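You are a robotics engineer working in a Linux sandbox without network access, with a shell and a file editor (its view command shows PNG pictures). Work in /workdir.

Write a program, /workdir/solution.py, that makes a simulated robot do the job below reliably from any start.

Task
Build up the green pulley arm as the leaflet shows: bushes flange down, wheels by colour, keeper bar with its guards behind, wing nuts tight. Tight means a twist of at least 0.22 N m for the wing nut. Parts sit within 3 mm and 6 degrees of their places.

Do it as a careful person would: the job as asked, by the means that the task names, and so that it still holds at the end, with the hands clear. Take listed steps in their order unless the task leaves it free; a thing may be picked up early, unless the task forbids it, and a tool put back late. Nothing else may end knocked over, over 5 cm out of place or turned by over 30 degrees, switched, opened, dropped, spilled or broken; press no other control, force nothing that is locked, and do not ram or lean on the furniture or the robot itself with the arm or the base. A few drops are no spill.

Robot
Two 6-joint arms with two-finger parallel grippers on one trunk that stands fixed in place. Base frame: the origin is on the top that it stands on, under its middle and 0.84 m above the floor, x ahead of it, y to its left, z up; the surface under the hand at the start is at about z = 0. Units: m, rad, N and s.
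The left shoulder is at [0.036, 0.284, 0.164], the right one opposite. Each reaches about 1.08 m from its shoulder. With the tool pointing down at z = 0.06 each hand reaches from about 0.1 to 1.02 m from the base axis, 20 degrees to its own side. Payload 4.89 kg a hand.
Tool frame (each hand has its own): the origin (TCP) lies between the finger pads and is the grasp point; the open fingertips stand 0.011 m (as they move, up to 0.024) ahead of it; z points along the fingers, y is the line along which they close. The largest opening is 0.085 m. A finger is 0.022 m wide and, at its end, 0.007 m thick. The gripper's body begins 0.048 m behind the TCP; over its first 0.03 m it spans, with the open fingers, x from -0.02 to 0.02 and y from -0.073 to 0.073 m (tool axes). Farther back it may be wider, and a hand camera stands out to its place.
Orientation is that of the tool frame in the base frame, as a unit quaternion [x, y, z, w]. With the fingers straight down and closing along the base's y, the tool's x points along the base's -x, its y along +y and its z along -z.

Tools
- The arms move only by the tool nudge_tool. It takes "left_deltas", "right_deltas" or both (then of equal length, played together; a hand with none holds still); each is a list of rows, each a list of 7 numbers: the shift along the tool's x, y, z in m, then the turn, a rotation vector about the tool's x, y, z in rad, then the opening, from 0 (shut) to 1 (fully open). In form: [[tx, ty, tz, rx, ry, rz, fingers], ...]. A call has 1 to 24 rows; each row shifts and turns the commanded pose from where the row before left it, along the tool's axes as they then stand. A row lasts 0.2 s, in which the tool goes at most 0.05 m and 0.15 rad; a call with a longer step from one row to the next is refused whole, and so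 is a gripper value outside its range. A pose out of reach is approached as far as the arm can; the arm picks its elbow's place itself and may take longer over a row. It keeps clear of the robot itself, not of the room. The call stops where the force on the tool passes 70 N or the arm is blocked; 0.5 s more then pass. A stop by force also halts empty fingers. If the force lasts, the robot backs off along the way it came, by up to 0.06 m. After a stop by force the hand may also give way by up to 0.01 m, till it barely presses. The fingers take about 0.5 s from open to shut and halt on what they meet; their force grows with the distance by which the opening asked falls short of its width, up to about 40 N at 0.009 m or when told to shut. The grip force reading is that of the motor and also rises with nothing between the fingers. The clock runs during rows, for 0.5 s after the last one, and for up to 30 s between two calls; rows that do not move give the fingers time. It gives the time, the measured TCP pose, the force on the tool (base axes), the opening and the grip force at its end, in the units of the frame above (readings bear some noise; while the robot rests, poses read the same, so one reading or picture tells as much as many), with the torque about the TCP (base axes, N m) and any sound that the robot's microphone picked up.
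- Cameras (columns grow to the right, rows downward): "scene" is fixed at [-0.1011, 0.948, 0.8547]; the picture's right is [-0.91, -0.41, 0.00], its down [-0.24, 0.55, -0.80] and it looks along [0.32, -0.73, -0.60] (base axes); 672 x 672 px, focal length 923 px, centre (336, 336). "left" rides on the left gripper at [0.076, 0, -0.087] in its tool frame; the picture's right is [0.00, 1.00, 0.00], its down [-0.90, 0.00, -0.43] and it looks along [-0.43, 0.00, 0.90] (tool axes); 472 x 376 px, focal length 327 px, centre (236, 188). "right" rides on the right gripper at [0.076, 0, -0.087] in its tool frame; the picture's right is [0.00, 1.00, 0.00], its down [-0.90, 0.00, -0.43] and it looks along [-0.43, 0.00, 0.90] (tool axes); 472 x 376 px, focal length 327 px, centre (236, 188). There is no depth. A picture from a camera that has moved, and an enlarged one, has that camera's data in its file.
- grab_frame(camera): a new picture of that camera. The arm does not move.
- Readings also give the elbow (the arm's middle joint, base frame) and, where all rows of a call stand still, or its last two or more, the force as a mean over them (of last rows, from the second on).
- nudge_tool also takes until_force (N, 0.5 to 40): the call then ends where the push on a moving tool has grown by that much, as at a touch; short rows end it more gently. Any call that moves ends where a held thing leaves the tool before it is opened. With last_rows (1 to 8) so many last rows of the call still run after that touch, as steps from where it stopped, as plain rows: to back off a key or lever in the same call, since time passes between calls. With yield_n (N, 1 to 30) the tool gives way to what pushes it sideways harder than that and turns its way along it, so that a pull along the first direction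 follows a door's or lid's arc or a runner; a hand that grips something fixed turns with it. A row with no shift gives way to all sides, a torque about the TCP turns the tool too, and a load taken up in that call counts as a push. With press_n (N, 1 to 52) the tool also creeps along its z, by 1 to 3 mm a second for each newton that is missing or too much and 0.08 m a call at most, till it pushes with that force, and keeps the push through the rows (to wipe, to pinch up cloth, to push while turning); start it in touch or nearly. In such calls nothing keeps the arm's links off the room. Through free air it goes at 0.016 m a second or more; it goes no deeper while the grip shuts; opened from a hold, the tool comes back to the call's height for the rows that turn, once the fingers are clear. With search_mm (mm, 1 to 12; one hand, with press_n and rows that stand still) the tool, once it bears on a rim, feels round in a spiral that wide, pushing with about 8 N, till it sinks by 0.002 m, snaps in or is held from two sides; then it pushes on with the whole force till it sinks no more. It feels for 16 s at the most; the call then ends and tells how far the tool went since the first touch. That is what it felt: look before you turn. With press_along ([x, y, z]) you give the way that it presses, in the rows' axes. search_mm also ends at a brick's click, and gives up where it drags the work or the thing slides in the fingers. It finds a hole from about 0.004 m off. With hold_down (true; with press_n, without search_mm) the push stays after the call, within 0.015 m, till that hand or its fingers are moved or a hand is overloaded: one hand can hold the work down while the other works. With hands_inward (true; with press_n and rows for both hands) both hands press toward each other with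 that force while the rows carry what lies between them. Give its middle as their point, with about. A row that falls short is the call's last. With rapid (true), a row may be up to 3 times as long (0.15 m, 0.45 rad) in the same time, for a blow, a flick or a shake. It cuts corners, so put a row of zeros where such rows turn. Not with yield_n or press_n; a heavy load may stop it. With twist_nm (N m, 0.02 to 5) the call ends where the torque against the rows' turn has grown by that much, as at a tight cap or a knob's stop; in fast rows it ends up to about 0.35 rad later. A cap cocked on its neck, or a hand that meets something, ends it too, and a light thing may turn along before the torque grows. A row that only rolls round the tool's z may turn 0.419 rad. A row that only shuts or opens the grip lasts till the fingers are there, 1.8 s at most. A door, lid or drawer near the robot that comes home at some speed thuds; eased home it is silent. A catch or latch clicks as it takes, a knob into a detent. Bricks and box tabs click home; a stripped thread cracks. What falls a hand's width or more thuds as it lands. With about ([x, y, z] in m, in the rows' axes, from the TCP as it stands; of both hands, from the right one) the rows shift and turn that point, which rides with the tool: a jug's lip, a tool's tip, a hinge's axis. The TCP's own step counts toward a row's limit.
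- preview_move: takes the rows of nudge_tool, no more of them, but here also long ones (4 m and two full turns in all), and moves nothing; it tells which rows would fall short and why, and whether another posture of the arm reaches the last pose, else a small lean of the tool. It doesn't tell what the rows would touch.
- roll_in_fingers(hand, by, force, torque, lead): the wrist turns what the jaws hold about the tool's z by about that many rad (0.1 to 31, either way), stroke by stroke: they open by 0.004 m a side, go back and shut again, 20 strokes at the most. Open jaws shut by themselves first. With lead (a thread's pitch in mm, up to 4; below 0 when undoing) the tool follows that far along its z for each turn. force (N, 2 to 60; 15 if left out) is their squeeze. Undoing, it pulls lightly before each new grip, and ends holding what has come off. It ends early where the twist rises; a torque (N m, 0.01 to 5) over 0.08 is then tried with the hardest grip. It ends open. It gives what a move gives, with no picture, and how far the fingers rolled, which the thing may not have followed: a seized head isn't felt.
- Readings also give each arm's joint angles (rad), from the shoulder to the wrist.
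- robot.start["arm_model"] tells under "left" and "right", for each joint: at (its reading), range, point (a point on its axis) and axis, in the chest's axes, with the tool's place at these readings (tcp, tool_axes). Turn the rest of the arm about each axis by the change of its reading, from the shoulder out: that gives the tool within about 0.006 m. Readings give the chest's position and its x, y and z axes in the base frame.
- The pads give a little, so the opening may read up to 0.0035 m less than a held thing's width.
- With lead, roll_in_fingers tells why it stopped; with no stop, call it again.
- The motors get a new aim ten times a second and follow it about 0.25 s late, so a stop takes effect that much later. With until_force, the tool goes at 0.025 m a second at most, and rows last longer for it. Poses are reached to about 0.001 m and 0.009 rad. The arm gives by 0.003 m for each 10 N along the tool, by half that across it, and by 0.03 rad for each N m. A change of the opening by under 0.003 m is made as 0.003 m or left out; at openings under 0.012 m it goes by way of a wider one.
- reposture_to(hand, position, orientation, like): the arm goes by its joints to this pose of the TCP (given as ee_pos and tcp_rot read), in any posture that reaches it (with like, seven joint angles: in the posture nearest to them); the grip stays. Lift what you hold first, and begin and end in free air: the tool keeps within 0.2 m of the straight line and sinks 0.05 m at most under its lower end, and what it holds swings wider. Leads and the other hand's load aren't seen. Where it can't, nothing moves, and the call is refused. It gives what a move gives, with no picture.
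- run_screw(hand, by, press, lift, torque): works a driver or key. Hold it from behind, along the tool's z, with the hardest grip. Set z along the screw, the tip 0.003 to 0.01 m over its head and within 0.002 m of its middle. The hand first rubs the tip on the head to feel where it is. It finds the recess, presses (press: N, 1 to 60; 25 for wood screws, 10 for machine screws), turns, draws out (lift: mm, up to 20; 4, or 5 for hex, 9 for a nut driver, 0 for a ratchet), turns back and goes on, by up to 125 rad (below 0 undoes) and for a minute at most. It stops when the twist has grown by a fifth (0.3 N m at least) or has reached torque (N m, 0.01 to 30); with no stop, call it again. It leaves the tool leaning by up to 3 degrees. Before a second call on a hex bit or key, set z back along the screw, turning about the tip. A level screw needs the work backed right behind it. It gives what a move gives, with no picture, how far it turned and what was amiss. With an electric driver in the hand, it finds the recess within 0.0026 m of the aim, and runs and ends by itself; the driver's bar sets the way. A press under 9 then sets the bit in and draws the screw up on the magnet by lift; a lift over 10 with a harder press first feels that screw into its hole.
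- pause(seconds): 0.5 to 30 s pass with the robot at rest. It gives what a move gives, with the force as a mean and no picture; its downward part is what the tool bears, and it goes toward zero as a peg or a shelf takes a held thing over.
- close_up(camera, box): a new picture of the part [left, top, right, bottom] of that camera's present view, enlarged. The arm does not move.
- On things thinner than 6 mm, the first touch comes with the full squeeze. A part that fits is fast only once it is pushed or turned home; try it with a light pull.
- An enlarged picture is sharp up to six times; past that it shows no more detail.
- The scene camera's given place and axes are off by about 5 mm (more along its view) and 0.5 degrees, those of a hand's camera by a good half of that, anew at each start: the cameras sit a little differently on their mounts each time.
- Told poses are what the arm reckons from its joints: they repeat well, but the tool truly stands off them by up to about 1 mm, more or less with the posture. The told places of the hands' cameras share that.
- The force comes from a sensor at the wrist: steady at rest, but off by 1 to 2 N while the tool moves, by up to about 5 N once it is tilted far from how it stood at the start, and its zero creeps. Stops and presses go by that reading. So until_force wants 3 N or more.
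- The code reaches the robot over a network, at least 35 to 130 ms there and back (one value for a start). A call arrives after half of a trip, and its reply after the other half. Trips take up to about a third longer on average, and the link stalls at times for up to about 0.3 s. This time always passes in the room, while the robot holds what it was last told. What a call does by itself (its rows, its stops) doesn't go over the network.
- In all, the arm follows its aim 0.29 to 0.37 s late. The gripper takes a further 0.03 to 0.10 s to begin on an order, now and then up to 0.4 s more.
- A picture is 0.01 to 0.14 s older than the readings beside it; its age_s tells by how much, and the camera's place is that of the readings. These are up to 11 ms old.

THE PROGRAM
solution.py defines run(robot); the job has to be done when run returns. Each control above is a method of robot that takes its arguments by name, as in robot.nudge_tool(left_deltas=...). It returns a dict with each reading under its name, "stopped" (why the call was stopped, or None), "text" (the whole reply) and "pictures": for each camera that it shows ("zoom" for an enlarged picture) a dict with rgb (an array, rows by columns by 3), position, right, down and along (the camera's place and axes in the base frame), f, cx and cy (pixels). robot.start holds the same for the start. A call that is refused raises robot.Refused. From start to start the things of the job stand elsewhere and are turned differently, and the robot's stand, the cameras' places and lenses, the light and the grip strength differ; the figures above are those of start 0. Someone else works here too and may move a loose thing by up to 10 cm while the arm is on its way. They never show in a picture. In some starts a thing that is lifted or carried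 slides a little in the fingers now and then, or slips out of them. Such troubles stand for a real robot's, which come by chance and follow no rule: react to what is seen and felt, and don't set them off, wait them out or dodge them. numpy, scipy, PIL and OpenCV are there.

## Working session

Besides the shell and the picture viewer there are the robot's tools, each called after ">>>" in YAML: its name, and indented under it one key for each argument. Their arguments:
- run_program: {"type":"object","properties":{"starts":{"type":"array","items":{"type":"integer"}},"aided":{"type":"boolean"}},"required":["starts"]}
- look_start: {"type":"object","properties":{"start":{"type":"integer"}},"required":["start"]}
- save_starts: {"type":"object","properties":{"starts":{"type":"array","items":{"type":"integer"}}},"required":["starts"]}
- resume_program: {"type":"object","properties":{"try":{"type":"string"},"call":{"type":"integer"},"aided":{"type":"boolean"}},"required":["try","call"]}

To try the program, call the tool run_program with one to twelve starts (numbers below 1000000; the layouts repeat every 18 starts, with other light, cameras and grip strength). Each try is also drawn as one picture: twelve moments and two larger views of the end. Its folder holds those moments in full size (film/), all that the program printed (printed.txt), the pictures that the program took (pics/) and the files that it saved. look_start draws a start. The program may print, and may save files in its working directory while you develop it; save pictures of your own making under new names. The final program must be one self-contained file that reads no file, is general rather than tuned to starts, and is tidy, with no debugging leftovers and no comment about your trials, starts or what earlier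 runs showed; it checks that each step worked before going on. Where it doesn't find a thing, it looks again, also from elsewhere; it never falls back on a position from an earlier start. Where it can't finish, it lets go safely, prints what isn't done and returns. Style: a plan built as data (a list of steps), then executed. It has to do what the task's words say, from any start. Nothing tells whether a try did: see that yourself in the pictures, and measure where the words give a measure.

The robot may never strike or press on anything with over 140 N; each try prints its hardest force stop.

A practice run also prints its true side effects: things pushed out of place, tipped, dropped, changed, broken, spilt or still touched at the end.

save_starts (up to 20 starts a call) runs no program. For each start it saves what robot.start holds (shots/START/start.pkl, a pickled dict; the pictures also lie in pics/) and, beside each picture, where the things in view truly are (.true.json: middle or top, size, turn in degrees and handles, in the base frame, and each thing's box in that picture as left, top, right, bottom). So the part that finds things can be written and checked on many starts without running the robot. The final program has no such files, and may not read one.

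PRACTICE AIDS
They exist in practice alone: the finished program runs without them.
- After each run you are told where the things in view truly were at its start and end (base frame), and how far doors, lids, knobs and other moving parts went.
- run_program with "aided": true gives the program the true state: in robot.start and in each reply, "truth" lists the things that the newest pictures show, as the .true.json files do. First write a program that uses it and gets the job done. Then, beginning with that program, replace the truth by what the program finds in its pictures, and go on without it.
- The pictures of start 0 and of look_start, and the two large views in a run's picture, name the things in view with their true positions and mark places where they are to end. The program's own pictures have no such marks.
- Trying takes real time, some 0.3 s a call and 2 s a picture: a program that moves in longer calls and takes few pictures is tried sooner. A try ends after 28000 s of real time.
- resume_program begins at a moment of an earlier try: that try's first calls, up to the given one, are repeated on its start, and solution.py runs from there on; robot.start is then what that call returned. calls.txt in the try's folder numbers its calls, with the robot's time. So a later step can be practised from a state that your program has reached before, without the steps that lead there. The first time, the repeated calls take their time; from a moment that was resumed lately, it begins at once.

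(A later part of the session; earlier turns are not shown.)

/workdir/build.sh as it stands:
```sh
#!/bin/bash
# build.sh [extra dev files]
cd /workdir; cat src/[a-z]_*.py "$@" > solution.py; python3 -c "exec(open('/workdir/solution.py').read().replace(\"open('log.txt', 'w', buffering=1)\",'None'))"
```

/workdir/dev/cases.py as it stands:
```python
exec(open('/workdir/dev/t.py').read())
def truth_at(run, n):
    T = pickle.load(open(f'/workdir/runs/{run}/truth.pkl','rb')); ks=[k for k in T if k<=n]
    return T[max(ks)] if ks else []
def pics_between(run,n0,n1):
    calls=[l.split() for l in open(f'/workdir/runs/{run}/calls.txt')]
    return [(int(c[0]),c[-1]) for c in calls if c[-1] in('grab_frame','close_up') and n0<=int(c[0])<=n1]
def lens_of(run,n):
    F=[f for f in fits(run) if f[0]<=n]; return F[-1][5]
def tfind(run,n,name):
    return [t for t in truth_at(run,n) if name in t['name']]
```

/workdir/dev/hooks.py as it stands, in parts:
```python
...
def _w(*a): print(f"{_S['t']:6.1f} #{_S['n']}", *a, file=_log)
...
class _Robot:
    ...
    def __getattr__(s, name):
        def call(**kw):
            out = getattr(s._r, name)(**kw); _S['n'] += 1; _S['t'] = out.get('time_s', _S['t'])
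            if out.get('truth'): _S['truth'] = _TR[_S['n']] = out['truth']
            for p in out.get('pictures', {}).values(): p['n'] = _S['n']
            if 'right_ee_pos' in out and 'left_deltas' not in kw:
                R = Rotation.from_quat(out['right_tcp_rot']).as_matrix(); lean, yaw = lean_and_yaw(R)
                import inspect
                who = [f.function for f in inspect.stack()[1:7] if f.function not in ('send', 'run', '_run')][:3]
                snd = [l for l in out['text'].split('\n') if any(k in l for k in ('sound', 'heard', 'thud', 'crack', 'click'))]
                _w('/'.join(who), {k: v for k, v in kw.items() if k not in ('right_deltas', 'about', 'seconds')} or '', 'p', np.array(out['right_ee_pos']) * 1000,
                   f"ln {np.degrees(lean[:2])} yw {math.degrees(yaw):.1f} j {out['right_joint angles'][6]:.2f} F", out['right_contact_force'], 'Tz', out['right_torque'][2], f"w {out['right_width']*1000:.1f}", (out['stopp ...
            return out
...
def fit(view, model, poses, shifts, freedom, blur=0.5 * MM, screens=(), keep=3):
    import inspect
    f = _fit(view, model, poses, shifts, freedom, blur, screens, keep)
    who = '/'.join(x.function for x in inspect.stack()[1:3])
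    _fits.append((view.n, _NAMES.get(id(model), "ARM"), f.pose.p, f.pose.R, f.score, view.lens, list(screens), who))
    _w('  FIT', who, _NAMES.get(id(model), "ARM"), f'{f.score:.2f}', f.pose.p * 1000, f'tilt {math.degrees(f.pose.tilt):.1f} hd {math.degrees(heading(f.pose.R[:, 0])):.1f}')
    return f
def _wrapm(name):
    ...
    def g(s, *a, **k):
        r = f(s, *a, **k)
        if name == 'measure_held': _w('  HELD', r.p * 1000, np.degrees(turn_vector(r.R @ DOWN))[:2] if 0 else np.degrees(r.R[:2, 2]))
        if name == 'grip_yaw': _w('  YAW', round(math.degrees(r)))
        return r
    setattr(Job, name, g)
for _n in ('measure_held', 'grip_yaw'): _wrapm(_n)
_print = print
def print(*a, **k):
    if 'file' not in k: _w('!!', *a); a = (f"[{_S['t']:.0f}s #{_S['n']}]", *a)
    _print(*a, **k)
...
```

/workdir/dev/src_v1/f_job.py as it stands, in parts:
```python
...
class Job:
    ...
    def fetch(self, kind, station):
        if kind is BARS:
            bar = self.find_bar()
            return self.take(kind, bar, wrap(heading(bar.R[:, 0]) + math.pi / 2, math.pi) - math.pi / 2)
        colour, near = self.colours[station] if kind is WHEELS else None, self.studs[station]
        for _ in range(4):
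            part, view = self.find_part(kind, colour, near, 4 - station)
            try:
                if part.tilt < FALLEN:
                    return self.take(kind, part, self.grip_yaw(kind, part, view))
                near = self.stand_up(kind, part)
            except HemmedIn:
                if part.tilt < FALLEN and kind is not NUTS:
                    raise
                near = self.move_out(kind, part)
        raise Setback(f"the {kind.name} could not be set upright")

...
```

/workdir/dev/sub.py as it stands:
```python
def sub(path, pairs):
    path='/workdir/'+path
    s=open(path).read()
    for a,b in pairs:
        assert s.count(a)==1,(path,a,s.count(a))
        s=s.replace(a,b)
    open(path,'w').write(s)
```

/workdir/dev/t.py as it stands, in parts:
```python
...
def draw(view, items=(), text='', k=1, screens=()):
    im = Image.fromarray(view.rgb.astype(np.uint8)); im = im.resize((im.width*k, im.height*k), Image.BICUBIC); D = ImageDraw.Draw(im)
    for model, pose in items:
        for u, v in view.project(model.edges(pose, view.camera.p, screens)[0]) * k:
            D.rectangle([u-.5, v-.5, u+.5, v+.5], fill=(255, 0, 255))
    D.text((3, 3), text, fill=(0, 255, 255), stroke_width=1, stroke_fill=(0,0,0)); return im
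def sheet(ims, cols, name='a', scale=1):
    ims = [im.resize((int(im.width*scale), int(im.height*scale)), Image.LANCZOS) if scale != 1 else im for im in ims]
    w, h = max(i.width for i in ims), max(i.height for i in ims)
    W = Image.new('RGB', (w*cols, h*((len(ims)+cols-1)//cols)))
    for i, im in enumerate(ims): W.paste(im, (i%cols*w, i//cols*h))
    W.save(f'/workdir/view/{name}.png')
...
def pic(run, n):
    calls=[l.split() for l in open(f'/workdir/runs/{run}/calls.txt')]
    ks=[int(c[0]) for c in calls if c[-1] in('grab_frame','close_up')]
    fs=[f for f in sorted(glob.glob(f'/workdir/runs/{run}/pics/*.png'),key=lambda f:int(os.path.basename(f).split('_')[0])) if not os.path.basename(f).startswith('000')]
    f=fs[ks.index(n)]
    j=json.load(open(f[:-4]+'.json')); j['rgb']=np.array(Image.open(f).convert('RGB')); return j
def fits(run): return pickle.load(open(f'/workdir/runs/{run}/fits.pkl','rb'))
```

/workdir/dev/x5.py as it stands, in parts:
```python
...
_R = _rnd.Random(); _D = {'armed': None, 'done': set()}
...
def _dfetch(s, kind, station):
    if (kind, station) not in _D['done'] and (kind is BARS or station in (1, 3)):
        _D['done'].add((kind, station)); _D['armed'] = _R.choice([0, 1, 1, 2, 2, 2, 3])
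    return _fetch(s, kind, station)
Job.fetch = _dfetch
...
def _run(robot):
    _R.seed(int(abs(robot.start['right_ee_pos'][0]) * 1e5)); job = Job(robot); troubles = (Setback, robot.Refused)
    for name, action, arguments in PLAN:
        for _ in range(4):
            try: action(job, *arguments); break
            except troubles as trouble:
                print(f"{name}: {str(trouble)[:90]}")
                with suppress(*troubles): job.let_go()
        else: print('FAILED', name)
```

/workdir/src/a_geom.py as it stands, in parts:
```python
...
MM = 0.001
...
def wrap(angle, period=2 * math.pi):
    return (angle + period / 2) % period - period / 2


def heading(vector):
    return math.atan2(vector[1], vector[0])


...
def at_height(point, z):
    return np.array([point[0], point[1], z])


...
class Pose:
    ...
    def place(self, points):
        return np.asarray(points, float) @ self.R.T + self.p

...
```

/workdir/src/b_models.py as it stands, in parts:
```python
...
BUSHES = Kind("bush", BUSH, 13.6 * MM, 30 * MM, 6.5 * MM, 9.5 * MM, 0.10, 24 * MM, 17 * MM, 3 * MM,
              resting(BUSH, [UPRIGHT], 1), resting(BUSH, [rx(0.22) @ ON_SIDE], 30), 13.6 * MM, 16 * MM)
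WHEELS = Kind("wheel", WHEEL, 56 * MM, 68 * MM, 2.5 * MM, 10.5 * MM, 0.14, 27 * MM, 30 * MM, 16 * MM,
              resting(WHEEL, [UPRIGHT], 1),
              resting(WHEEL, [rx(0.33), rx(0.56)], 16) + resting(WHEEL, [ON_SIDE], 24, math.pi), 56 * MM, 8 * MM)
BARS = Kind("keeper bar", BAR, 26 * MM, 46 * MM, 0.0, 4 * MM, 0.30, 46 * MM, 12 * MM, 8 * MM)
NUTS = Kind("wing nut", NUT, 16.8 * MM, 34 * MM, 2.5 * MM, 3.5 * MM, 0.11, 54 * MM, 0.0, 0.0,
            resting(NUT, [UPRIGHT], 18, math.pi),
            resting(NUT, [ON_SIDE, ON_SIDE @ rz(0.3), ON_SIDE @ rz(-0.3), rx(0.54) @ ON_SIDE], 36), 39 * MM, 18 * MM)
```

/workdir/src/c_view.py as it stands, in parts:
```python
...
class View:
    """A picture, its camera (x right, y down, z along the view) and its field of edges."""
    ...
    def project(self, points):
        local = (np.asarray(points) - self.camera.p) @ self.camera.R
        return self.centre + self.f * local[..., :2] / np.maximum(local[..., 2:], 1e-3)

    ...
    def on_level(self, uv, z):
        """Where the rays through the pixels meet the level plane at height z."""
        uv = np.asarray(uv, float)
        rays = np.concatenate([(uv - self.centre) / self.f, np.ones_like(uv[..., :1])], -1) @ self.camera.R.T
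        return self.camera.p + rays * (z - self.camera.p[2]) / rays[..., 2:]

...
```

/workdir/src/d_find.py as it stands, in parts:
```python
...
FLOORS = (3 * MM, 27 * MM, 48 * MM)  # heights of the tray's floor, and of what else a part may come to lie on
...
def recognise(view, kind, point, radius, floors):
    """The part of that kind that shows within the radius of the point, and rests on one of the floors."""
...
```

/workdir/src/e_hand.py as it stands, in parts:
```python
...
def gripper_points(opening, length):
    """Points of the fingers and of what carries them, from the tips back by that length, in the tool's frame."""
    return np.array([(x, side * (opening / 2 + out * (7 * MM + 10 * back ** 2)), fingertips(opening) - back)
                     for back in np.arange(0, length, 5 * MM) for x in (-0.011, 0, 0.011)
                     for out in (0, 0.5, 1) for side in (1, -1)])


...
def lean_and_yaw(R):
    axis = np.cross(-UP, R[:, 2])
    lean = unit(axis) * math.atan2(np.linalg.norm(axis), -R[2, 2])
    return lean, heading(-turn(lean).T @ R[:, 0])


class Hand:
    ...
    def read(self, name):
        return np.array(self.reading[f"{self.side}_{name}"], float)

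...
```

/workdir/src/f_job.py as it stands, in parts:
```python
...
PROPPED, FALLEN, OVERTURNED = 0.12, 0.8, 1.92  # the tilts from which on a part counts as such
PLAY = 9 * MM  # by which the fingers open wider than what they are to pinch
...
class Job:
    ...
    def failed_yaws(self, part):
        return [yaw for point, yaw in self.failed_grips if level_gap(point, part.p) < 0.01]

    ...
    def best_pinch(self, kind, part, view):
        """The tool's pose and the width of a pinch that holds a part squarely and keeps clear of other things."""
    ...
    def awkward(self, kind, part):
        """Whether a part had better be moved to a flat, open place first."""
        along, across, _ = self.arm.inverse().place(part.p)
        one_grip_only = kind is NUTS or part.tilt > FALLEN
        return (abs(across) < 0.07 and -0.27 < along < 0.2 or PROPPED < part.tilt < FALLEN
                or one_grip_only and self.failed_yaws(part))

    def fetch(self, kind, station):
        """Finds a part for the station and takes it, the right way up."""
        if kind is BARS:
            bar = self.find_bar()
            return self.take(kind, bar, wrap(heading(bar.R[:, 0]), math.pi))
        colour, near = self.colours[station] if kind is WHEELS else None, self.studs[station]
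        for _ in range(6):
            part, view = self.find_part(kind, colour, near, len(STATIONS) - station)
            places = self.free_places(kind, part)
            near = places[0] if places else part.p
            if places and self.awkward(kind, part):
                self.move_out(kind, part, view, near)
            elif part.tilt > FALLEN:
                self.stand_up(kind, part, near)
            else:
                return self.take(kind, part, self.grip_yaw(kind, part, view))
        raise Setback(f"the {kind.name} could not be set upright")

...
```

```bash
cd /workdir && python3 - <<'EOF'
exec(open('/workdir/dev/sub.py').read())
sub('src/f_job.py',[
("wrap(heading(bar.R[:, 0]), math.pi))","wrap(heading(bar.R[:, 0]) + math.pi / 2, math.pi) - math.pi / 2)"),
('''        one_grip_only = kind is NUTS or part.tilt > FALLEN
        return (abs(across) < 0.07 and -0.27 < along < 0.2 or PROPPED < part.tilt < FALLEN
                or one_grip_only and self.failed_yaws(part))
''','''        by_the_arm = abs(across) < 0.07 and -0.27 < along < 0.2
        no_grip_left = (kind is NUTS or part.tilt > FALLEN) and len(self.failed_yaws(part)) > 0
        return by_the_arm or no_grip_left or PROPPED < part.tilt < FALLEN
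''')])
sub('dev/hooks.py',[
("""who = '/'.join(x.function for x in inspect.stack()[1:3])""","""who = '/'.join([x.function for x in inspect.stack()[1:8] if x.function not in ('<genexpr>', 'best_of', 'look_for', 'slid_by', 'sightings', '<listcomp>')][:2])"""),
("""if f.function not in ('send', 'run', '_run')][:3]""","""if f.function not in ('send', '_dsend', 'run', '_run')][:3]"""),
("""        if name == 'grip_yaw': _w('  YAW', round(math.degrees(r)))
""","""        if name == 'grip_yaw': _w('  YAW', round(math.degrees(r)))
        if name == 'best_pinch': _w('  PINCH', r[0].p * 1000, np.degrees(lean_and_yaw(r[0].R)[0][:2]), round(math.degrees(lean_and_yaw(r[0].R)[1])), 'w', round(r[1] * 1000))
"""),
("""('measure_held', 'grip_yaw')""","""('measure_held', 'grip_yaw', 'best_pinch')"""),
])
EOF
cat > dev/pinch_test.py <<'EOF'
exec(open('/workdir/dev/cases.py').read())
class H:
    swivel=np.array([0.036,-0.1,0.16]); offset=0
    def bearing(s,p): return 0.35+p[1]*2
C=[('67',317,WHEELS,1,0),('72',438,WHEELS,3,0),('73',244,WHEELS,1,0),('73',474,WHEELS,3,0),('75',238,WHEELS,1,0),('80',333,WHEELS,3,0),('83',356,WHEELS,1,0),('83',524,WHEELS,3,0),
('72',156,BUSHES,0,0),('56',701,NUTS,4,1),('67',911,NUTS,4,1),('80',568,NUTS,4,1),('86',762,NUTS,4,0),('86',788,NUTS,4,0),('86',822,NUTS,4,0)]
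ims=[]
for s,n,kind,w,bar in C:
    run='022_start'+s; F=fits(run); v=View(pic(run,n),lens_of(run,n))
    arm=[f for f in F if f[1]=='ARM' and f[0]<60 and f[4]>0.6][-1]
    j=Job.__new__(Job); j.hand=H(); j.arm=Pose(at_height(arm[2],0),arm[3]); j.failed_grips=[]; j.fitted={(WHEELS,i) for i in range(w)}|({(BARS,1)} if bar else set())
    r=recognise(v,kind,v.on_level(v.size/2,0.018),14*MM,FLOORS); t0=time.time()
    g,wd=j.best_pinch(kind,r.pose,v); lean,yaw=lean_and_yaw(g.R)
    im=draw(v,[(kind.model,r.pose)],f'{s} #{n} yaw {math.degrees(yaw):.0f} lean {math.degrees(np.linalg.norm(lean)):.0f} w{wd*1000:.0f} aw {j.awkward(kind,r.pose)} {time.time()-t0:.1f}s'); D=ImageDraw.Draw(im)
    for u,vv in v.project(g.place(gripper_points(wd+PLAY,0.011))): D.ellipse([u-2,vv-2,u+2,vv+2],fill=(0,255,0))
    ims.append(im)
sheet(ims,5,scale=0.6)
EOF
python3 dev/pinch_test.py
```

```text
(no output)
```

View /workdir/view/a.png

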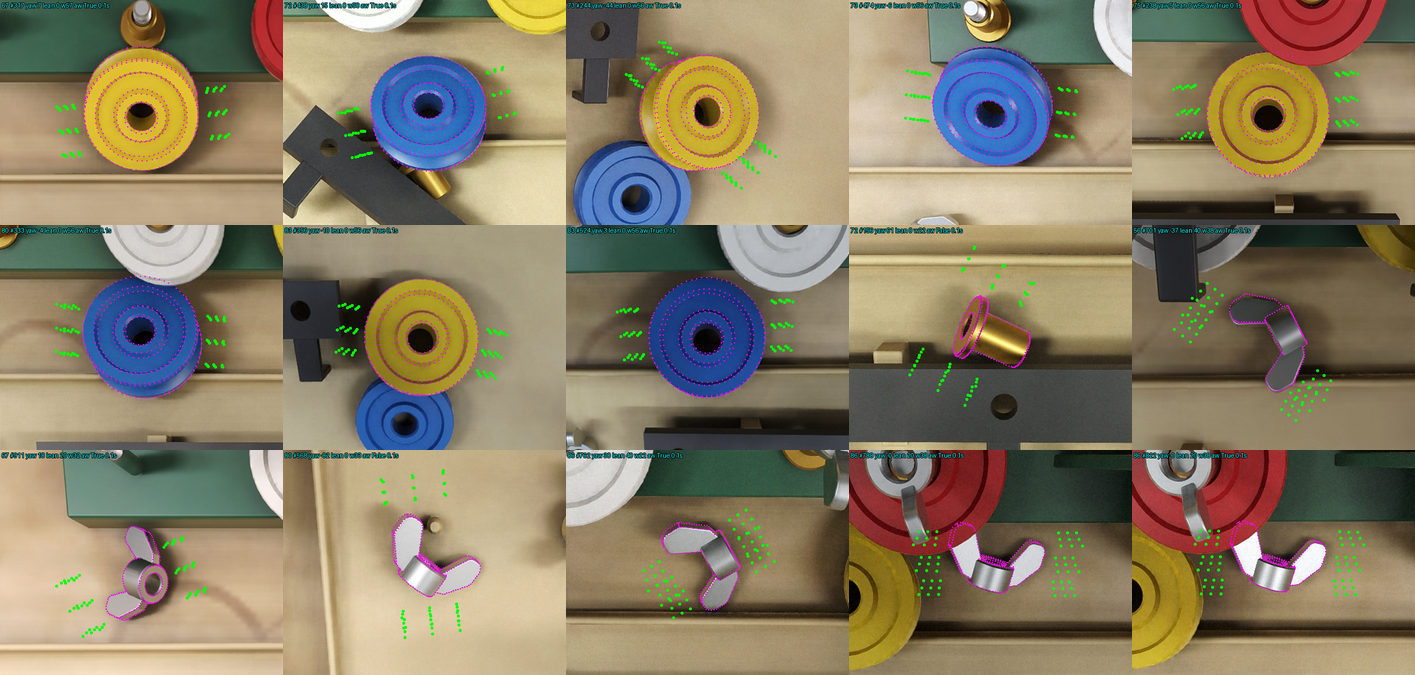

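```bash
cd /workdir && python3 - <<'EOF'
exec(open('/workdir/dev/sub.py').read())
sub('dev/x5.py',[
("""    if (kind, station) not in _D['done'] and (kind is BARS or station in (1, 3)):
        _D['done'].add((kind, station)); _D['armed'] = _R.choice([0, 1, 1, 2, 2, 2, 3])
""","""    if (kind, station) not in _D['done']:
        _D['done'].add((kind, station)); _D['armed'] = _R.choice([0, 1, 1, 2, 2, 2, 3]) if (kind is BARS or _R.random() < 0.65) else None
"""),
("for _ in range(4):","for _ in range(6):"),
("else: print('FAILED', name)","else: print('FAILED', name); return"),
])
EOF
./build.sh dev/hooks.py dev/x5.py
```

```text
(no output)
```

>>> run_program:
  starts: [56,67,72,73,75,80,83,86]
  aided: true

```text
start 56: the program ran to its end; ended at 848 s after 625 calls; force stops 0; side effects: none; picture: runs/023_start56/film.png
truly, at the start (base frame, m): green pulley arm middle [0.232, 0.055, 0.043], turned -90.0 degrees; brass bush middle [0.348, 0.29, 0.015], turned -90.0 degrees; red pulley wheel middle [0.43, -0.091, 0.012], turned -90.0 degrees; brass bush middle [0.348, 0.24, 0.015], turned -90.0 degrees; yellow pulley wheel middle [0.43, 0.283, 0.012], turned -90.0 degrees; brass bush middle [0.433, 0.14, 0.015], turned -90.0 degrees; white pulley wheel middle [0.43, -0.173, 0.012], turned -90.0 degrees; brass bush middle [0.433, 0.085, 0.015], turned -90.0 degrees; blue pulley wheel middle [0.43, 0.201, 0.012], turned -90.0 degrees; black keeper bar middle [0.356, 0.055, 0.018], turned -90.0 degrees; wing nut middle [0.433, 0.025, 0.015], turned 180.0 degrees; wing nut middle [0.433, -0.033, 0.015], turned 180.0 degrees; wing nut middle [0.348, -0.123, 0.015], turned 180.0 degrees; wing nut middle [0.346, -0.197, 0.013], turned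 29.0 degrees; stud press lever middle [0.456, 0.46, 0.322], turned to -0.0 degrees (shut 0.0, open 38.0); spray bottle trigger middle [0.65, 0.233, 0.225], turned to -0.0 degrees (shut 0.0, open 20.0)
truly, at the end (base frame, m): green pulley arm middle [0.232, 0.055, 0.043], turned -90.0 degrees; brass bush middle [0.232, 0.142, 0.035], turned -90.0 degrees; red pulley wheel middle [0.232, 0.142, 0.035], turned -16.0 degrees; brass bush middle [0.231, -0.097, 0.035], turned 1.0 degrees; yellow pulley wheel middle [0.232, 0.062, 0.035], turned -66.0 degrees; brass bush middle [0.231, -0.018, 0.035], turned -90.0 degrees; white pulley wheel middle [0.231, -0.017, 0.035], turned -83.0 degrees; brass bush middle [0.232, 0.062, 0.035], turned -90.0 degrees; blue pulley wheel middle [0.27, -0.044, 0.028], turned -105.0 degrees; black keeper bar middle [0.369, 0.084, 0.018], turned -91.0 degrees; wing nut middle [0.433, 0.025, 0.015], turned -180.0 degrees; wing nut middle [0.433, -0.033, 0.015], turned -180.0 degrees; wing nut middle [0.348, -0.123, 0.015], turned -180.0 degrees; wing nut middle [0.343, -0.198, 0.012], turned 29.0 degrees; long beige tray middle [0.388, 0.055, 0.011], turned -90.0 degrees; stud press lever middle [0.456, 0.46, 0.322], turned to -0.0 degrees (shut 0.0, open 38.0)
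truly, parts that move: stud press lever turns from 0 (shut) to 38 (open) degrees: -0 at the start, -0 to -0 on the way, -0 at the end; spray bottle trigger turns from 0 (shut) to 20 (open) degrees: -0 at the start, -0 to -0 on the way, -0 at the end; bag sealer arm turns from 0 (shut) to 24 (open) degrees: -0 at the start, -0 to -0 on the way, -0 at the end
[88s #66] fit the bush on stud 1: the bush is no longer in the fingers
[265s #192] fit the bush on stud 4: the bush is no longer in the fingers
[329s #238] fit the wheel on stud 1: the wheel is no longer in the fingers
[484s #349] fit the wheel on stud 3: the wheel is no longer in the fingers
[573s #413] fit the wheel on stud 4: the wheel is no longer in the fingers
[618s #456] fit the wheel on stud 4: no loose blue wheel was found
[672s #499] fit the wheel on stud 4: no loose blue wheel was found
[727s #541] fit the wheel on stud 4: no loose blue wheel was found
[785s #583] fit the wheel on stud 4: no loose blue wheel was found
[841s #625] fit the wheel on stud 4: no loose blue wheel was found
[841s #625] FAILED fit the wheel on stud 4
time 841.1 cpu 197

start 67: the program ran to its end; ended at 1404 s after 944 calls; force stops 0; side effects: none; picture: runs/023_start67/film.png
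truly, at the start (base frame, m): green pulley arm middle [0.182, 0.006, 0.043], turned -90.0 degrees; brass bush middle [0.298, 0.24, 0.015], turned -90.0 degrees; red pulley wheel middle [0.38, -0.141, 0.012], turned -90.0 degrees; brass bush middle [0.298, 0.19, 0.015], turned -90.0 degrees; yellow pulley wheel middle [0.38, 0.233, 0.012], turned -90.0 degrees; brass bush middle [0.383, 0.09, 0.015], turned -90.0 degrees; white pulley wheel middle [0.385, -0.242, 0.012], turned 73.0 degrees; brass bush middle [0.383, 0.035, 0.015], turned -90.0 degrees; blue pulley wheel middle [0.38, 0.151, 0.012], turned -90.0 degrees; black keeper bar middle [0.306, 0.005, 0.018], turned -90.0 degrees; wing nut middle [0.383, -0.025, 0.015], turned -180.0 degrees; wing nut middle [0.383, -0.083, 0.015], turned -180.0 degrees; wing nut middle [0.298, -0.173, 0.015], turned -180.0 degrees; wing nut middle [0.298, -0.231, 0.015], turned -180.0 degrees; lid middle [0.655, -0.343, 0.17], turned 107.0 degrees; spray bottle trigger middle [0.6, 0.184, 0.225], turned to -0.0 degrees (shut 0.0, open 20.0)
truly, at the end (base frame, m): green pulley arm middle [0.18, 0.005, 0.043], turned -89.0 degrees; red pulley wheel middle [0.179, 0.093, 0.035], turned -146.0 degrees; yellow pulley wheel middle [0.18, 0.013, 0.035], turned -64.0 degrees; white pulley wheel middle [0.181, -0.068, 0.035], turned 72.0 degrees; blue pulley wheel middle [0.181, -0.148, 0.035], turned -83.0 degrees; black keeper bar middle [0.191, -0.028, 0.043], turned -90.0 degrees; wing nut middle [0.181, -0.068, 0.07], turned 142.0 degrees; wing nut middle [0.179, 0.092, 0.07], turned 177.0 degrees; wing nut middle [0.181, -0.148, 0.07], turned 141.0 degrees; wing nut middle [0.18, 0.012, 0.07], turned 161.0 degrees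; pulley arm leaflet middle [0.555, -0.078, 0.133], turned -90.0 degrees; lid middle [0.556, -0.343, 0.18], turned 95.0 degrees; long beige tray middle [0.348, 0.004, 0.011], turned -88.0 degrees; spray bottle trigger middle [0.6, 0.184, 0.225], turned to -0.0 degrees (shut 0.0, open 20.0); bag sealer arm middle [0.43, -0.457, 0.159], turned to -0.0 degrees (shut 0.0, open 24.0); hand wash bottle middle [0.556, -0.343, 0.094], turned 95.0 degrees
truly, parts that move: spray bottle trigger turns from 0 (shut) to 20 (open) degrees: -0 at the start, -0 to -0 on the way, -0 at the end; stud press lever turns from 0 (shut) to 38 (open) degrees: -0 at the start, -0 to -0 on the way, -0 at the end; bag sealer arm turns from 0 (shut) to 24 (open) degrees: -0 at the start, -0 to -0 on the way, -0 at the end
[65s #51] fit the bush on stud 1: the bush is no longer in the fingers
[162s #124] fit the bush on stud 3: the bush is no longer in the fingers
[229s #173] fit the bush on stud 4: the bush is no longer in the fingers
[396s #281] fit the wheel on stud 1: the wheel is no longer in the fingers
[578s #418] fit the wheel on stud 3: the fingers met something on their way to the wheel
[611s #441] fit the wheel on stud 3: the wheel is no longer in the fingers
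[740s #530] fit the wheel on stud 4: the wheel is no longer in the fingers
[829s #597] fit the keeper bar: the keeper bar is no longer in the fingers
[901s #651] screw the wing nut tight on stud 1: the wing nut is no longer in the fingers
[973s #698] screw the wing nut tight on stud 2: the wing nut is no longer in the fingers
[1050s #750] screw the wing nut tight on stud 3: the wing nut is no longer in the fingers
[1159s #821] screw the wing nut tight on stud 4: the wing nut is no longer in the fingers
time 1404.2 cpu 123

start 72: the program ran to its end; ended at 925 s after 636 calls; force stops 0; side effects: none; picture: runs/023_start72/film.png
truly, at the start (base frame, m): green pulley arm middle [0.232, 0.005, 0.043], turned -90.0 degrees; brass bush middle [0.347, 0.25, 0.015], turned -90.0 degrees; red pulley wheel middle [0.428, -0.131, 0.012], turned -90.0 degrees; brass bush middle [0.347, 0.2, 0.015], turned -90.0 degrees; yellow pulley wheel middle [0.429, 0.243, 0.012], turned -90.0 degrees; brass bush middle [0.431, 0.1, 0.015], turned -90.0 degrees; white pulley wheel middle [0.424, -0.204, 0.012], turned -100.0 degrees; brass bush middle [0.431, 0.045, 0.015], turned -90.0 degrees; blue pulley wheel middle [0.429, 0.161, 0.012], turned -90.0 degrees; black keeper bar middle [0.354, 0.015, 0.018], turned -90.0 degrees; wing nut middle [0.431, -0.015, 0.015], turned 180.0 degrees; wing nut middle [0.431, -0.073, 0.015], turned 180.0 degrees; wing nut middle [0.346, -0.163, 0.015], turned 180.0 degrees; wing nut middle [0.346, -0.221, 0.015], turned 180.0 degrees; lid middle [0.614, -0.346, 0.18], turned 105.0 degrees; spray bottle trigger middle [0.65, 0.183, 0.225], turned to -0.0 degrees (shut 0.0, open 20.0)
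truly, at the end (base frame, m): green pulley arm middle [0.231, 0.006, 0.043], turned -90.0 degrees; brass bush middle [0.231, -0.147, 0.035], turned -90.0 degrees; red pulley wheel middle [0.23, 0.093, 0.035], turned -162.0 degrees; brass bush middle [0.23, 0.093, 0.035], turned -93.0 degrees; yellow pulley wheel middle [0.231, 0.014, 0.035], turned -56.0 degrees; brass bush middle [0.231, 0.014, 0.035], turned -91.0 degrees; white pulley wheel middle [0.232, -0.066, 0.035], turned -93.0 degrees; brass bush middle [0.232, -0.066, 0.035], turned -89.0 degrees; blue pulley wheel middle [0.231, -0.147, 0.035], turned -90.0 degrees; black keeper bar middle [0.306, -0.031, 0.023], turned -90.0 degrees; wing nut middle [0.432, -0.019, 0.015], turned -180.0 degrees; wing nut middle [0.433, -0.077, 0.015], turned -180.0 degrees; wing nut middle [0.349, -0.167, 0.015], turned -179.0 degrees; wing nut middle [0.348, -0.225, 0.015], turned -180.0 degrees; long beige tray middle [0.387, 0.011, 0.011], turned -90.0 degrees; pulley arm leaflet middle [0.605, -0.078, 0.133], turned -90.0 degrees
truly, parts that move: spray bottle trigger turns from 0 (shut) to 20 (open) degrees: -0 at the start, -0 to -0 on the way, -0 at the end; stud press lever turns from 0 (shut) to 38 (open) degrees: -0 at the start, -0 to -0 on the way, -0 at the end
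[104s #79] fit the bush on stud 2: the bush is no longer in the fingers
[186s #139] fit the bush on stud 3: the bush is no longer in the fingers
[252s #187] fit the bush on stud 4: the bush is no longer in the fingers
[320s #235] fit the wheel on stud 1: the wheel is no longer in the fingers
[456s #328] fit the wheel on stud 2: the wheel is no longer in the fingers
[590s #423] fit the wheel on stud 3: the wheel is no longer in the fingers
[808s #575] fit the keeper bar: the keeper bar is no longer in the fingers
[831s #587] fit the keeper bar: the keeper bar is no longer where it was
[854s #599] fit the keeper bar: the keeper bar is no longer where it was
[878s #611] fit the keeper bar: the keeper bar is no longer where it was
[901s #623] fit the keeper bar: the keeper bar is no longer where it was
[924s #635] fit the keeper bar: the keeper bar is no longer where it was
[925s #636] FAILED fit the keeper bar
time 925.0 cpu 27

start 73: the program ran to its end; ended at 1966 s after 1130 calls; force stops 0; side effects: none; picture: runs/023_start73/film.png
truly, at the start (base frame, m): green pulley arm middle [0.232, 0.055, 0.043], turned -90.0 degrees; red pulley wheel middle [0.43, -0.091, 0.012], turned -90.0 degrees; brass bush middle [0.348, 0.24, 0.015], turned -90.0 degrees; brass bush middle [0.433, 0.14, 0.015], turned -90.0 degrees; white pulley wheel middle [0.43, -0.173, 0.012], turned -90.0 degrees; brass bush middle [0.433, 0.085, 0.015], turned -90.0 degrees; blue pulley wheel middle [0.43, 0.201, 0.012], turned -90.0 degrees; black keeper bar middle [0.356, 0.055, 0.018], turned -90.0 degrees; wing nut middle [0.433, 0.025, 0.015], turned 180.0 degrees; wing nut middle [0.433, -0.033, 0.015], turned 180.0 degrees; wing nut middle [0.334, -0.136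, 0.013], turned 148.0 degrees; wing nut middle [0.348, -0.181, 0.015], turned 180.0 degrees; lid middle [0.573, -0.306, 0.18], turned 92.0 degrees; lid middle [0.727, -0.318, 0.17], turned 84.0 degrees; spray bottle middle [0.65, 0.27, 0.135], turned 90.0 degrees; hand wash bottle middle [0.573, -0.306, 0.094], turned 92.0 degrees
truly, at the end (base frame, m): green pulley arm middle [0.335, 0.032, 0.06], turned -66.0 degrees; red pulley wheel middle [0.3, 0.111, 0.052], turned -40.0 degrees; yellow pulley wheel middle [0.332, 0.039, 0.053], turned -104.0 degrees; white pulley wheel middle [0.363, -0.034, 0.053], turned -37.0 degrees; blue pulley wheel middle [0.395, -0.108, 0.055], turned -68.0 degrees; black keeper bar middle [0.358, 0.007, 0.059], turned -67.0 degrees; wing nut middle [0.304, 0.114, 0.087], turned -167.0 degrees; wing nut middle [0.368, -0.033, 0.088], turned -173.0 degrees; wing nut middle [0.336, 0.041, 0.088], turned 35.0 degrees; wing nut middle [0.419, 0.195, 0.015], turned 24.0 degrees; long beige tray middle [0.389, 0.052, 0.011], turned -90.0 degrees; press stud middle [0.38, 0.37, 0.003], turned 90.0 degrees; press stud middle [0.38, 0.405, 0.003], turned 90.0 degrees; sponge middle [0.53, 0.25, 0.016]; stud press ram middle [0.505, 0.46, 0.146], slid to -0.0 (shut 0.0, open 0.046); spray bottle trigger middle [0.65, 0.233, 0.225], turned to -0.0 degrees (shut 0.0, open 20.0)
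truly, parts that move: bag sealer arm turns from 0 (shut) to 24 (open) degrees: -0 at the start, -0 to -0 on the way, -0 at the end; stud press ram slides from 0 (shut) to 46 (open) mm: -0 at the start, -0 to -0 on the way, -0 at the end; spray bottle trigger turns from 0 (shut) to 20 (open) degrees: -0 at the start, -0 to -0 on the way, -0 at the end
[84s #66] fit the bush on stud 1: the bush is no longer in the fingers
[160s #123] fit the bush on stud 2: the bush is not home
[378s #270] fit the wheel on stud 1: the wheel is no longer in the fingers
[413s #297] fit the wheel on stud 1: the stud was not found
[517s #368] fit the wheel on stud 2: the wheel is no longer in the fingers
[653s #461] fit the wheel on stud 3: the wheel is no longer in the fingers
[748s #529] fit the wheel on stud 4: the wheel is no longer in the fingers
[838s #593] fit the keeper bar: the keeper bar is no longer in the fingers
[972s #681] screw the wing nut tight on stud 2: the wing nut is no longer in the fingers
[1102s #753] screw the wing nut tight on stud 3: the wing nut is no longer in the fingers
[1134s #771] screw the wing nut tight on stud 3: the fingers did not close on the wing nut
[1211s #817] screw the wing nut tight on stud 4: the fingers did not close on the wing nut
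[1243s #836] screw the wing nut tight on stud 4: the fingers met something on their way to the wing nut
[1326s #880] screw the wing nut tight on stud 4: the hand met something on its way down
[1446s #942] screw the wing nut tight on stud 4: the hand met something on its way down
[1695s #1049] screw the wing nut tight on stud 4: no loose wing nut was found
[1932s #1130] screw the wing nut tight on stud 4: no loose wing nut was found
[1932s #1130] FAILED screw the wing nut tight on stud 4
time 1931.5 cpu 551

start 75: the program ran to its end; ended at 1074 s after 701 calls; force stops 0; side effects: none; picture: runs/023_start75/film.png
truly, at the start (base frame, m): green pulley arm middle [0.232, 0.055, 0.043], turned -90.0 degrees; brass bush middle [0.348, 0.29, 0.015], turned -90.0 degrees; red pulley wheel middle [0.43, -0.091, 0.012], turned -90.0 degrees; brass bush middle [0.348, 0.24, 0.015], turned -90.0 degrees; yellow pulley wheel middle [0.43, 0.283, 0.012], turned -90.0 degrees; brass bush middle [0.433, 0.14, 0.015], turned -90.0 degrees; white pulley wheel middle [0.43, -0.173, 0.012], turned -90.0 degrees; brass bush middle [0.433, 0.085, 0.015], turned -90.0 degrees; blue pulley wheel middle [0.43, 0.201, 0.012], turned -90.0 degrees; black keeper bar middle [0.356, 0.055, 0.018], turned -90.0 degrees; wing nut middle [0.433, 0.025, 0.015], turned 180.0 degrees; wing nut middle [0.433, -0.033, 0.015], turned 180.0 degrees; wing nut middle [0.348, -0.123, 0.015], turned 180.0 degrees; wing nut middle [0.348, -0.181, 0.015], turned 180.0 degrees; spray bottle trigger middle [0.65, 0.233, 0.225], turned to -0.0 degrees (shut 0.0, open 20.0); lid middle [0.63, -0.295, 0.18], turned 94.0 degrees
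truly, at the end (base frame, m): green pulley arm middle [0.232, 0.056, 0.043], turned -90.0 degrees; red pulley wheel middle [0.233, 0.143, 0.035], turned -120.0 degrees; yellow pulley wheel middle [0.233, 0.063, 0.035], turned -119.0 degrees; brass bush middle [0.232, -0.097, 0.035], turned -120.0 degrees; white pulley wheel middle [0.232, -0.016, 0.035], turned -61.0 degrees; brass bush middle [0.232, -0.017, 0.035], turned -131.0 degrees; blue pulley wheel middle [0.232, -0.096, 0.035], turned -90.0 degrees; black keeper bar middle [0.243, 0.023, 0.043], turned -90.0 degrees; wing nut middle [0.232, -0.017, 0.07], turned 154.0 degrees; wing nut middle [0.233, 0.143, 0.07], turned -166.0 degrees; wing nut middle [0.231, -0.097, 0.07], turned -50.0 degrees; wing nut middle [0.232, 0.063, 0.07], turned 145.0 degrees; pulley arm leaflet middle [0.605, -0.028, 0.133], turned -90.0 degrees; lid middle [0.63, -0.295, 0.18], turned 94.0 degrees; long beige tray middle [0.388, 0.055, 0.011], turned -90.0 degrees; bag sealer arm middle [0.48, -0.408, 0.159], turned to -0.0 degrees (shut 0.0, open 24.0)
truly, parts that move: spray bottle trigger turns from 0 (shut) to 20 (open) degrees: -0 at the start, -0 to -0 on the way, -0 at the end; bag sealer arm turns from 0 (shut) to 24 (open) degrees: -0 at the start, -0 to -0 on the way, -0 at the end
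[123s #92] fit the bush on stud 2: the bush is no longer in the fingers
[135s #101] fit the bush on stud 2: the bush is no longer where it was
[511s #359] fit the wheel on stud 4: the wheel is no longer in the fingers
[604s #425] fit the keeper bar: the keeper bar is no longer in the fingers
[682s #480] screw the wing nut tight on stud 1: the wing nut is no longer in the fingers
[785s #540] screw the wing nut tight on stud 2: the wing nut is no longer in the fingers
[864s #586] screw the wing nut tight on stud 3: the fingers met something on their way to the wing nut
time 1073.7 cpu 42

start 80: the program ran to its end; ended at 360 s after 270 calls; force stops 0; side effects: none; picture: runs/023_start80/film.png
truly, at the start (base frame, m): green pulley arm middle [0.182, 0.005, 0.043], turned -90.0 degrees; brass bush middle [0.298, 0.24, 0.015], turned -90.0 degrees; red pulley wheel middle [0.38, -0.141, 0.012], turned -90.0 degrees; brass bush middle [0.298, 0.19, 0.015], turned -90.0 degrees; yellow pulley wheel middle [0.38, 0.233, 0.012], turned -90.0 degrees; brass bush middle [0.383, 0.09, 0.015], turned -90.0 degrees; white pulley wheel middle [0.38, -0.223, 0.012], turned -90.0 degrees; brass bush middle [0.383, 0.035, 0.015], turned -90.0 degrees; blue pulley wheel middle [0.38, 0.151, 0.012], turned -90.0 degrees; black keeper bar middle [0.306, 0.005, 0.018], turned -90.0 degrees; wing nut middle [0.383, -0.025, 0.015], turned 180.0 degrees; wing nut middle [0.383, -0.083, 0.015], turned 180.0 degrees; wing nut middle [0.298, -0.173, 0.015], turned 180.0 degrees; wing nut middle [0.309, -0.235, 0.013], turned -126.0 degrees; spray bottle trigger middle [0.6, 0.183, 0.225], turned to -0.0 degrees (shut 0.0, open 20.0); lid middle [0.527,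 -0.343, 0.18], turned 95.0 degrees
truly, at the end (base frame, m): green pulley arm middle [0.182, 0.006, 0.043], turned -90.0 degrees; brass bush middle [0.181, 0.093, 0.035], turned -90.0 degrees; red pulley wheel middle [0.38, -0.141, 0.012], turned -90.0 degrees; brass bush middle [0.268, -0.027, 0.013], turned 154.0 degrees; yellow pulley wheel middle [0.38, 0.233, 0.012], turned -90.0 degrees; brass bush middle [0.181, 0.014, 0.035], turned -120.0 degrees; white pulley wheel middle [0.38, -0.223, 0.012], turned -90.0 degrees; brass bush middle [0.272, 0.011, 0.013], turned -91.0 degrees; blue pulley wheel middle [0.38, 0.151, 0.012], turned -90.0 degrees; black keeper bar middle [0.307, 0.005, 0.018], turned -90.0 degrees; wing nut middle [0.383, -0.025, 0.015], turned -180.0 degrees; wing nut middle [0.383, -0.083, 0.015], turned -180.0 degrees; wing nut middle [0.298, -0.173, 0.015], turned -180.0 degrees; wing nut middle [0.311, -0.233, 0.012], turned -126.0 degrees; long beige tray middle [0.338, 0.005, 0.011], turned -90.0 degrees; pulley arm leaflet middle [0.555, -0.078, 0.133], turned -90.0 degrees
truly, parts that move: spray bottle trigger turns from 0 (shut) to 20 (open) degrees: -0 at the start, -0 to -0 on the way, -0 at the end; stud press lever turns from 0 (shut) to 38 (open) degrees: -0 at the start, -0 to -0 on the way, -0 at the end
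[80s #64] fit the bush on stud 1: the bush is not home
[141s #108] fit the bush on stud 2: the bush is no longer in the fingers
[206s #157] fit the bush on stud 3: the bush is no longer in the fingers
[258s #188] fit the bush on stud 3: the hand met something on its way down
[288s #212] fit the bush on stud 3: the fingers met something on their way to the bush
[315s #237] fit the bush on stud 3: the fingers met something on their way to the bush
[340s #255] fit the bush on stud 3: the fingers did not close on the bush
[357s #268] fit the bush on stud 3: the fingers met something on their way to the bush
[360s #270] FAILED fit the bush on stud 3
time 360.1 cpu 20

start 83: the program ran to its end; ended at 2080 s after 1060 calls; force stops 1, the hardest at 71 N; side effects: none; picture: runs/023_start83/film.png
truly, at the start (base frame, m): green pulley arm middle [0.232, -0.044, 0.043], turned -90.0 degrees; brass bush middle [0.348, 0.19, 0.015], turned -90.0 degrees; red pulley wheel middle [0.43, -0.191, 0.012], turned -90.0 degrees; brass bush middle [0.348, 0.14, 0.015], turned -90.0 degrees; yellow pulley wheel middle [0.43, 0.183, 0.012], turned -90.0 degrees; brass bush middle [0.433, 0.04, 0.015], turned -90.0 degrees; white pulley wheel middle [0.43, -0.273, 0.012], turned -90.0 degrees; brass bush middle [0.433, -0.015, 0.015], turned -90.0 degrees; blue pulley wheel middle [0.43, 0.101, 0.012], turned -90.0 degrees; black keeper bar middle [0.356, -0.045, 0.018], turned -90.0 degrees; wing nut middle [0.433, -0.075, 0.015], turned -180.0 degrees; wing nut middle [0.433, -0.133, 0.015], turned -180.0 degrees; wing nut middle [0.348, -0.223, 0.015], turned -180.0 degrees; wing nut middle [0.348, -0.281, 0.015], turned -180.0 degrees; spray bottle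 trigger middle [0.65, 0.134, 0.225], turned to -0.0 degrees (shut 0.0, open 20.0); lid middle [0.61, -0.403, 0.18], turned 98.0 degrees
truly, at the end (base frame, m): green pulley arm middle [0.23, -0.045, 0.043], turned -90.0 degrees; red pulley wheel middle [0.231, 0.043, 0.035], turned -120.0 degrees; yellow pulley wheel middle [0.23, -0.038, 0.035], turned -119.0 degrees; white pulley wheel middle [0.23, -0.117, 0.035], turned -83.0 degrees; blue pulley wheel middle [0.231, -0.197, 0.035], turned -90.0 degrees; black keeper bar middle [0.241, -0.078, 0.043], turned -90.0 degrees; wing nut middle [0.23, -0.117, 0.07], turned 152.0 degrees; wing nut middle [0.23, 0.043, 0.07], turned 161.0 degrees; wing nut middle [0.23, -0.037, 0.07], turned 151.0 degrees; wing nut middle [0.352, -0.186, 0.015], turned -4.0 degrees; press stud middle [0.38, 0.27, 0.003], turned 90.0 degrees; press stud middle [0.38, 0.305, 0.003], turned 90.0 degrees; long beige tray middle [0.388, -0.045, 0.011], turned -90.0 degrees; sponge middle [0.53, 0.15, 0.016]; spray bottle trigger middle [0.65, 0.134, 0.225], turned to -0.0 degrees (shut 0.0, open 20.0); spray bottle middle [0.65, 0.17, 0.135], turned 90.0 degrees
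truly, parts that move: spray bottle trigger turns from 0 (shut) to 20 (open) degrees: -0 at the start, -0 to -0 on the way, -0 at the end; bag sealer arm turns from 0 (shut) to 24 (open) degrees: -0 at the start, -0 to -0 on the way, -0 at the end; stud press ram slides from 0 (shut) to 46 (open) mm: -0 at the start, -0 to -0 on the way, -0 at the end
[65s #51] fit the bush on stud 1: the bush is no longer in the fingers
[127s #95] fit the bush on stud 2: the bush is no longer in the fingers
[139s #104] fit the bush on stud 2: the bush is no longer where it was
[254s #182] fit the bush on stud 4: the bush is no longer in the fingers
[452s #321] fit the wheel on stud 3: the wheel is no longer in the fingers
[580s #413] fit the wheel on stud 4: the right hand did not get through: stopped in row 2 (right hand): the force on the tool p
[627s #445] fit the keeper bar: the keeper bar is no longer in the fingers
[657s #465] fit the keeper bar: the keeper bar is no longer in the fingers
[744s #518] screw the wing nut tight on stud 1: the wing nut is no longer in the fingers
[867s #593] screw the wing nut tight on stud 3: the wing nut is no longer in the fingers
[1095s #709] screw the wing nut tight on stud 4: no loose wing nut was found
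[1285s #779] screw the wing nut tight on stud 4: no loose wing nut was found
[1483s #849] screw the wing nut tight on stud 4: no loose wing nut was found
[1686s #921] screw the wing nut tight on stud 4: no loose wing nut was found
[1878s #989] screw the wing nut tight on stud 4: no loose wing nut was found
[2058s #1060] screw the wing nut tight on stud 4: no loose wing nut was found
[2058s #1060] FAILED screw the wing nut tight on stud 4
time 2058.5 cpu 1113

start 86: the program ran to its end; ended at 472 s after 350 calls; force stops 0; side effects: none; picture: runs/023_start86/film.png
truly, at the start (base frame, m): green pulley arm middle [0.232, 0.105, 0.043], turned -90.0 degrees; brass bush middle [0.348, 0.34, 0.015], turned -90.0 degrees; red pulley wheel middle [0.442, -0.043, 0.012], turned 164.0 degrees; brass bush middle [0.348, 0.29, 0.015], turned -90.0 degrees; yellow pulley wheel middle [0.43, 0.333, 0.012], turned -90.0 degrees; brass bush middle [0.433, 0.19, 0.015], turned -90.0 degrees; white pulley wheel middle [0.43, -0.123, 0.012], turned -90.0 degrees; brass bush middle [0.433, 0.135, 0.015], turned -90.0 degrees; blue pulley wheel middle [0.43, 0.251, 0.012], turned -90.0 degrees; black keeper bar middle [0.356, 0.105, 0.018], turned -90.0 degrees; wing nut middle [0.433, 0.075, 0.015], turned -180.0 degrees; wing nut middle [0.433, 0.017, 0.015], turned -180.0 degrees; wing nut middle [0.348, -0.073, 0.015], turned 180.0 degrees; wing nut middle [0.369, -0.124, 0.012], turned 19.0 degrees; spray bottle trigger middle [0.65, 0.283, 0.225], turned to -0.0 degrees (shut 0.0, open 20.0); lid middle [0.628, -0.244, 0.18], turned 105.0 degrees
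truly, at the end (base frame, m): green pulley arm middle [0.231, 0.106, 0.043], turned -90.0 degrees; brass bush middle [0.23, 0.034, 0.035], turned -91.0 degrees; red pulley wheel middle [0.44, -0.044, 0.012], turned -180.0 degrees; brass bush middle [0.231, 0.193, 0.035], turned -90.0 degrees; yellow pulley wheel middle [0.43, 0.333, 0.012], turned -90.0 degrees; brass bush middle [0.23, 0.114, 0.035], turned -90.0 degrees; white pulley wheel middle [0.43, -0.123, 0.012], turned -90.0 degrees; blue pulley wheel middle [0.43, 0.251, 0.012], turned -90.0 degrees; black keeper bar middle [0.356, 0.105, 0.018], turned -90.0 degrees; wing nut middle [0.433, 0.075, 0.015], turned -180.0 degrees; wing nut middle [0.433, 0.017, 0.015], turned -180.0 degrees; wing nut middle [0.348, -0.073, 0.015], turned -180.0 degrees; wing nut middle [0.369, -0.124, 0.012], turned 19.0 degrees; pulley arm leaflet middle [0.605, 0.022, 0.133], turned -90.0 degrees; long beige tray middle [0.388, 0.105, 0.011], turned -90.0 degrees; hand wash bottle middle [0.628, -0.244, 0.094], turned 105.0 degrees
truly, parts that move: spray bottle trigger turns from 0 (shut) to 20 (open) degrees: -0 at the start, -0 to -0 on the way, -0 at the end
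[104s #79] fit the bush on stud 2: the bush is no longer in the fingers
[208s #154] fit the bush on stud 4: the bush is no longer in the fingers
[288s #214] fit the wheel on stud 1: the wheel is no longer in the fingers
[355s #260] fit the wheel on stud 1: the fingers did not close on the wheel
[383s #282] fit the wheel on stud 1: the fingers did not close on the wheel
[412s #304] fit the wheel on stud 1: the fingers did not close on the wheel
[440s #325] fit the wheel on stud 1: the fingers did not close on the wheel
[468s #347] fit the wheel on stud 1: the fingers did not close on the wheel
[472s #350] FAILED fit the wheel on stud 1
time 472.1 cpu 12
```

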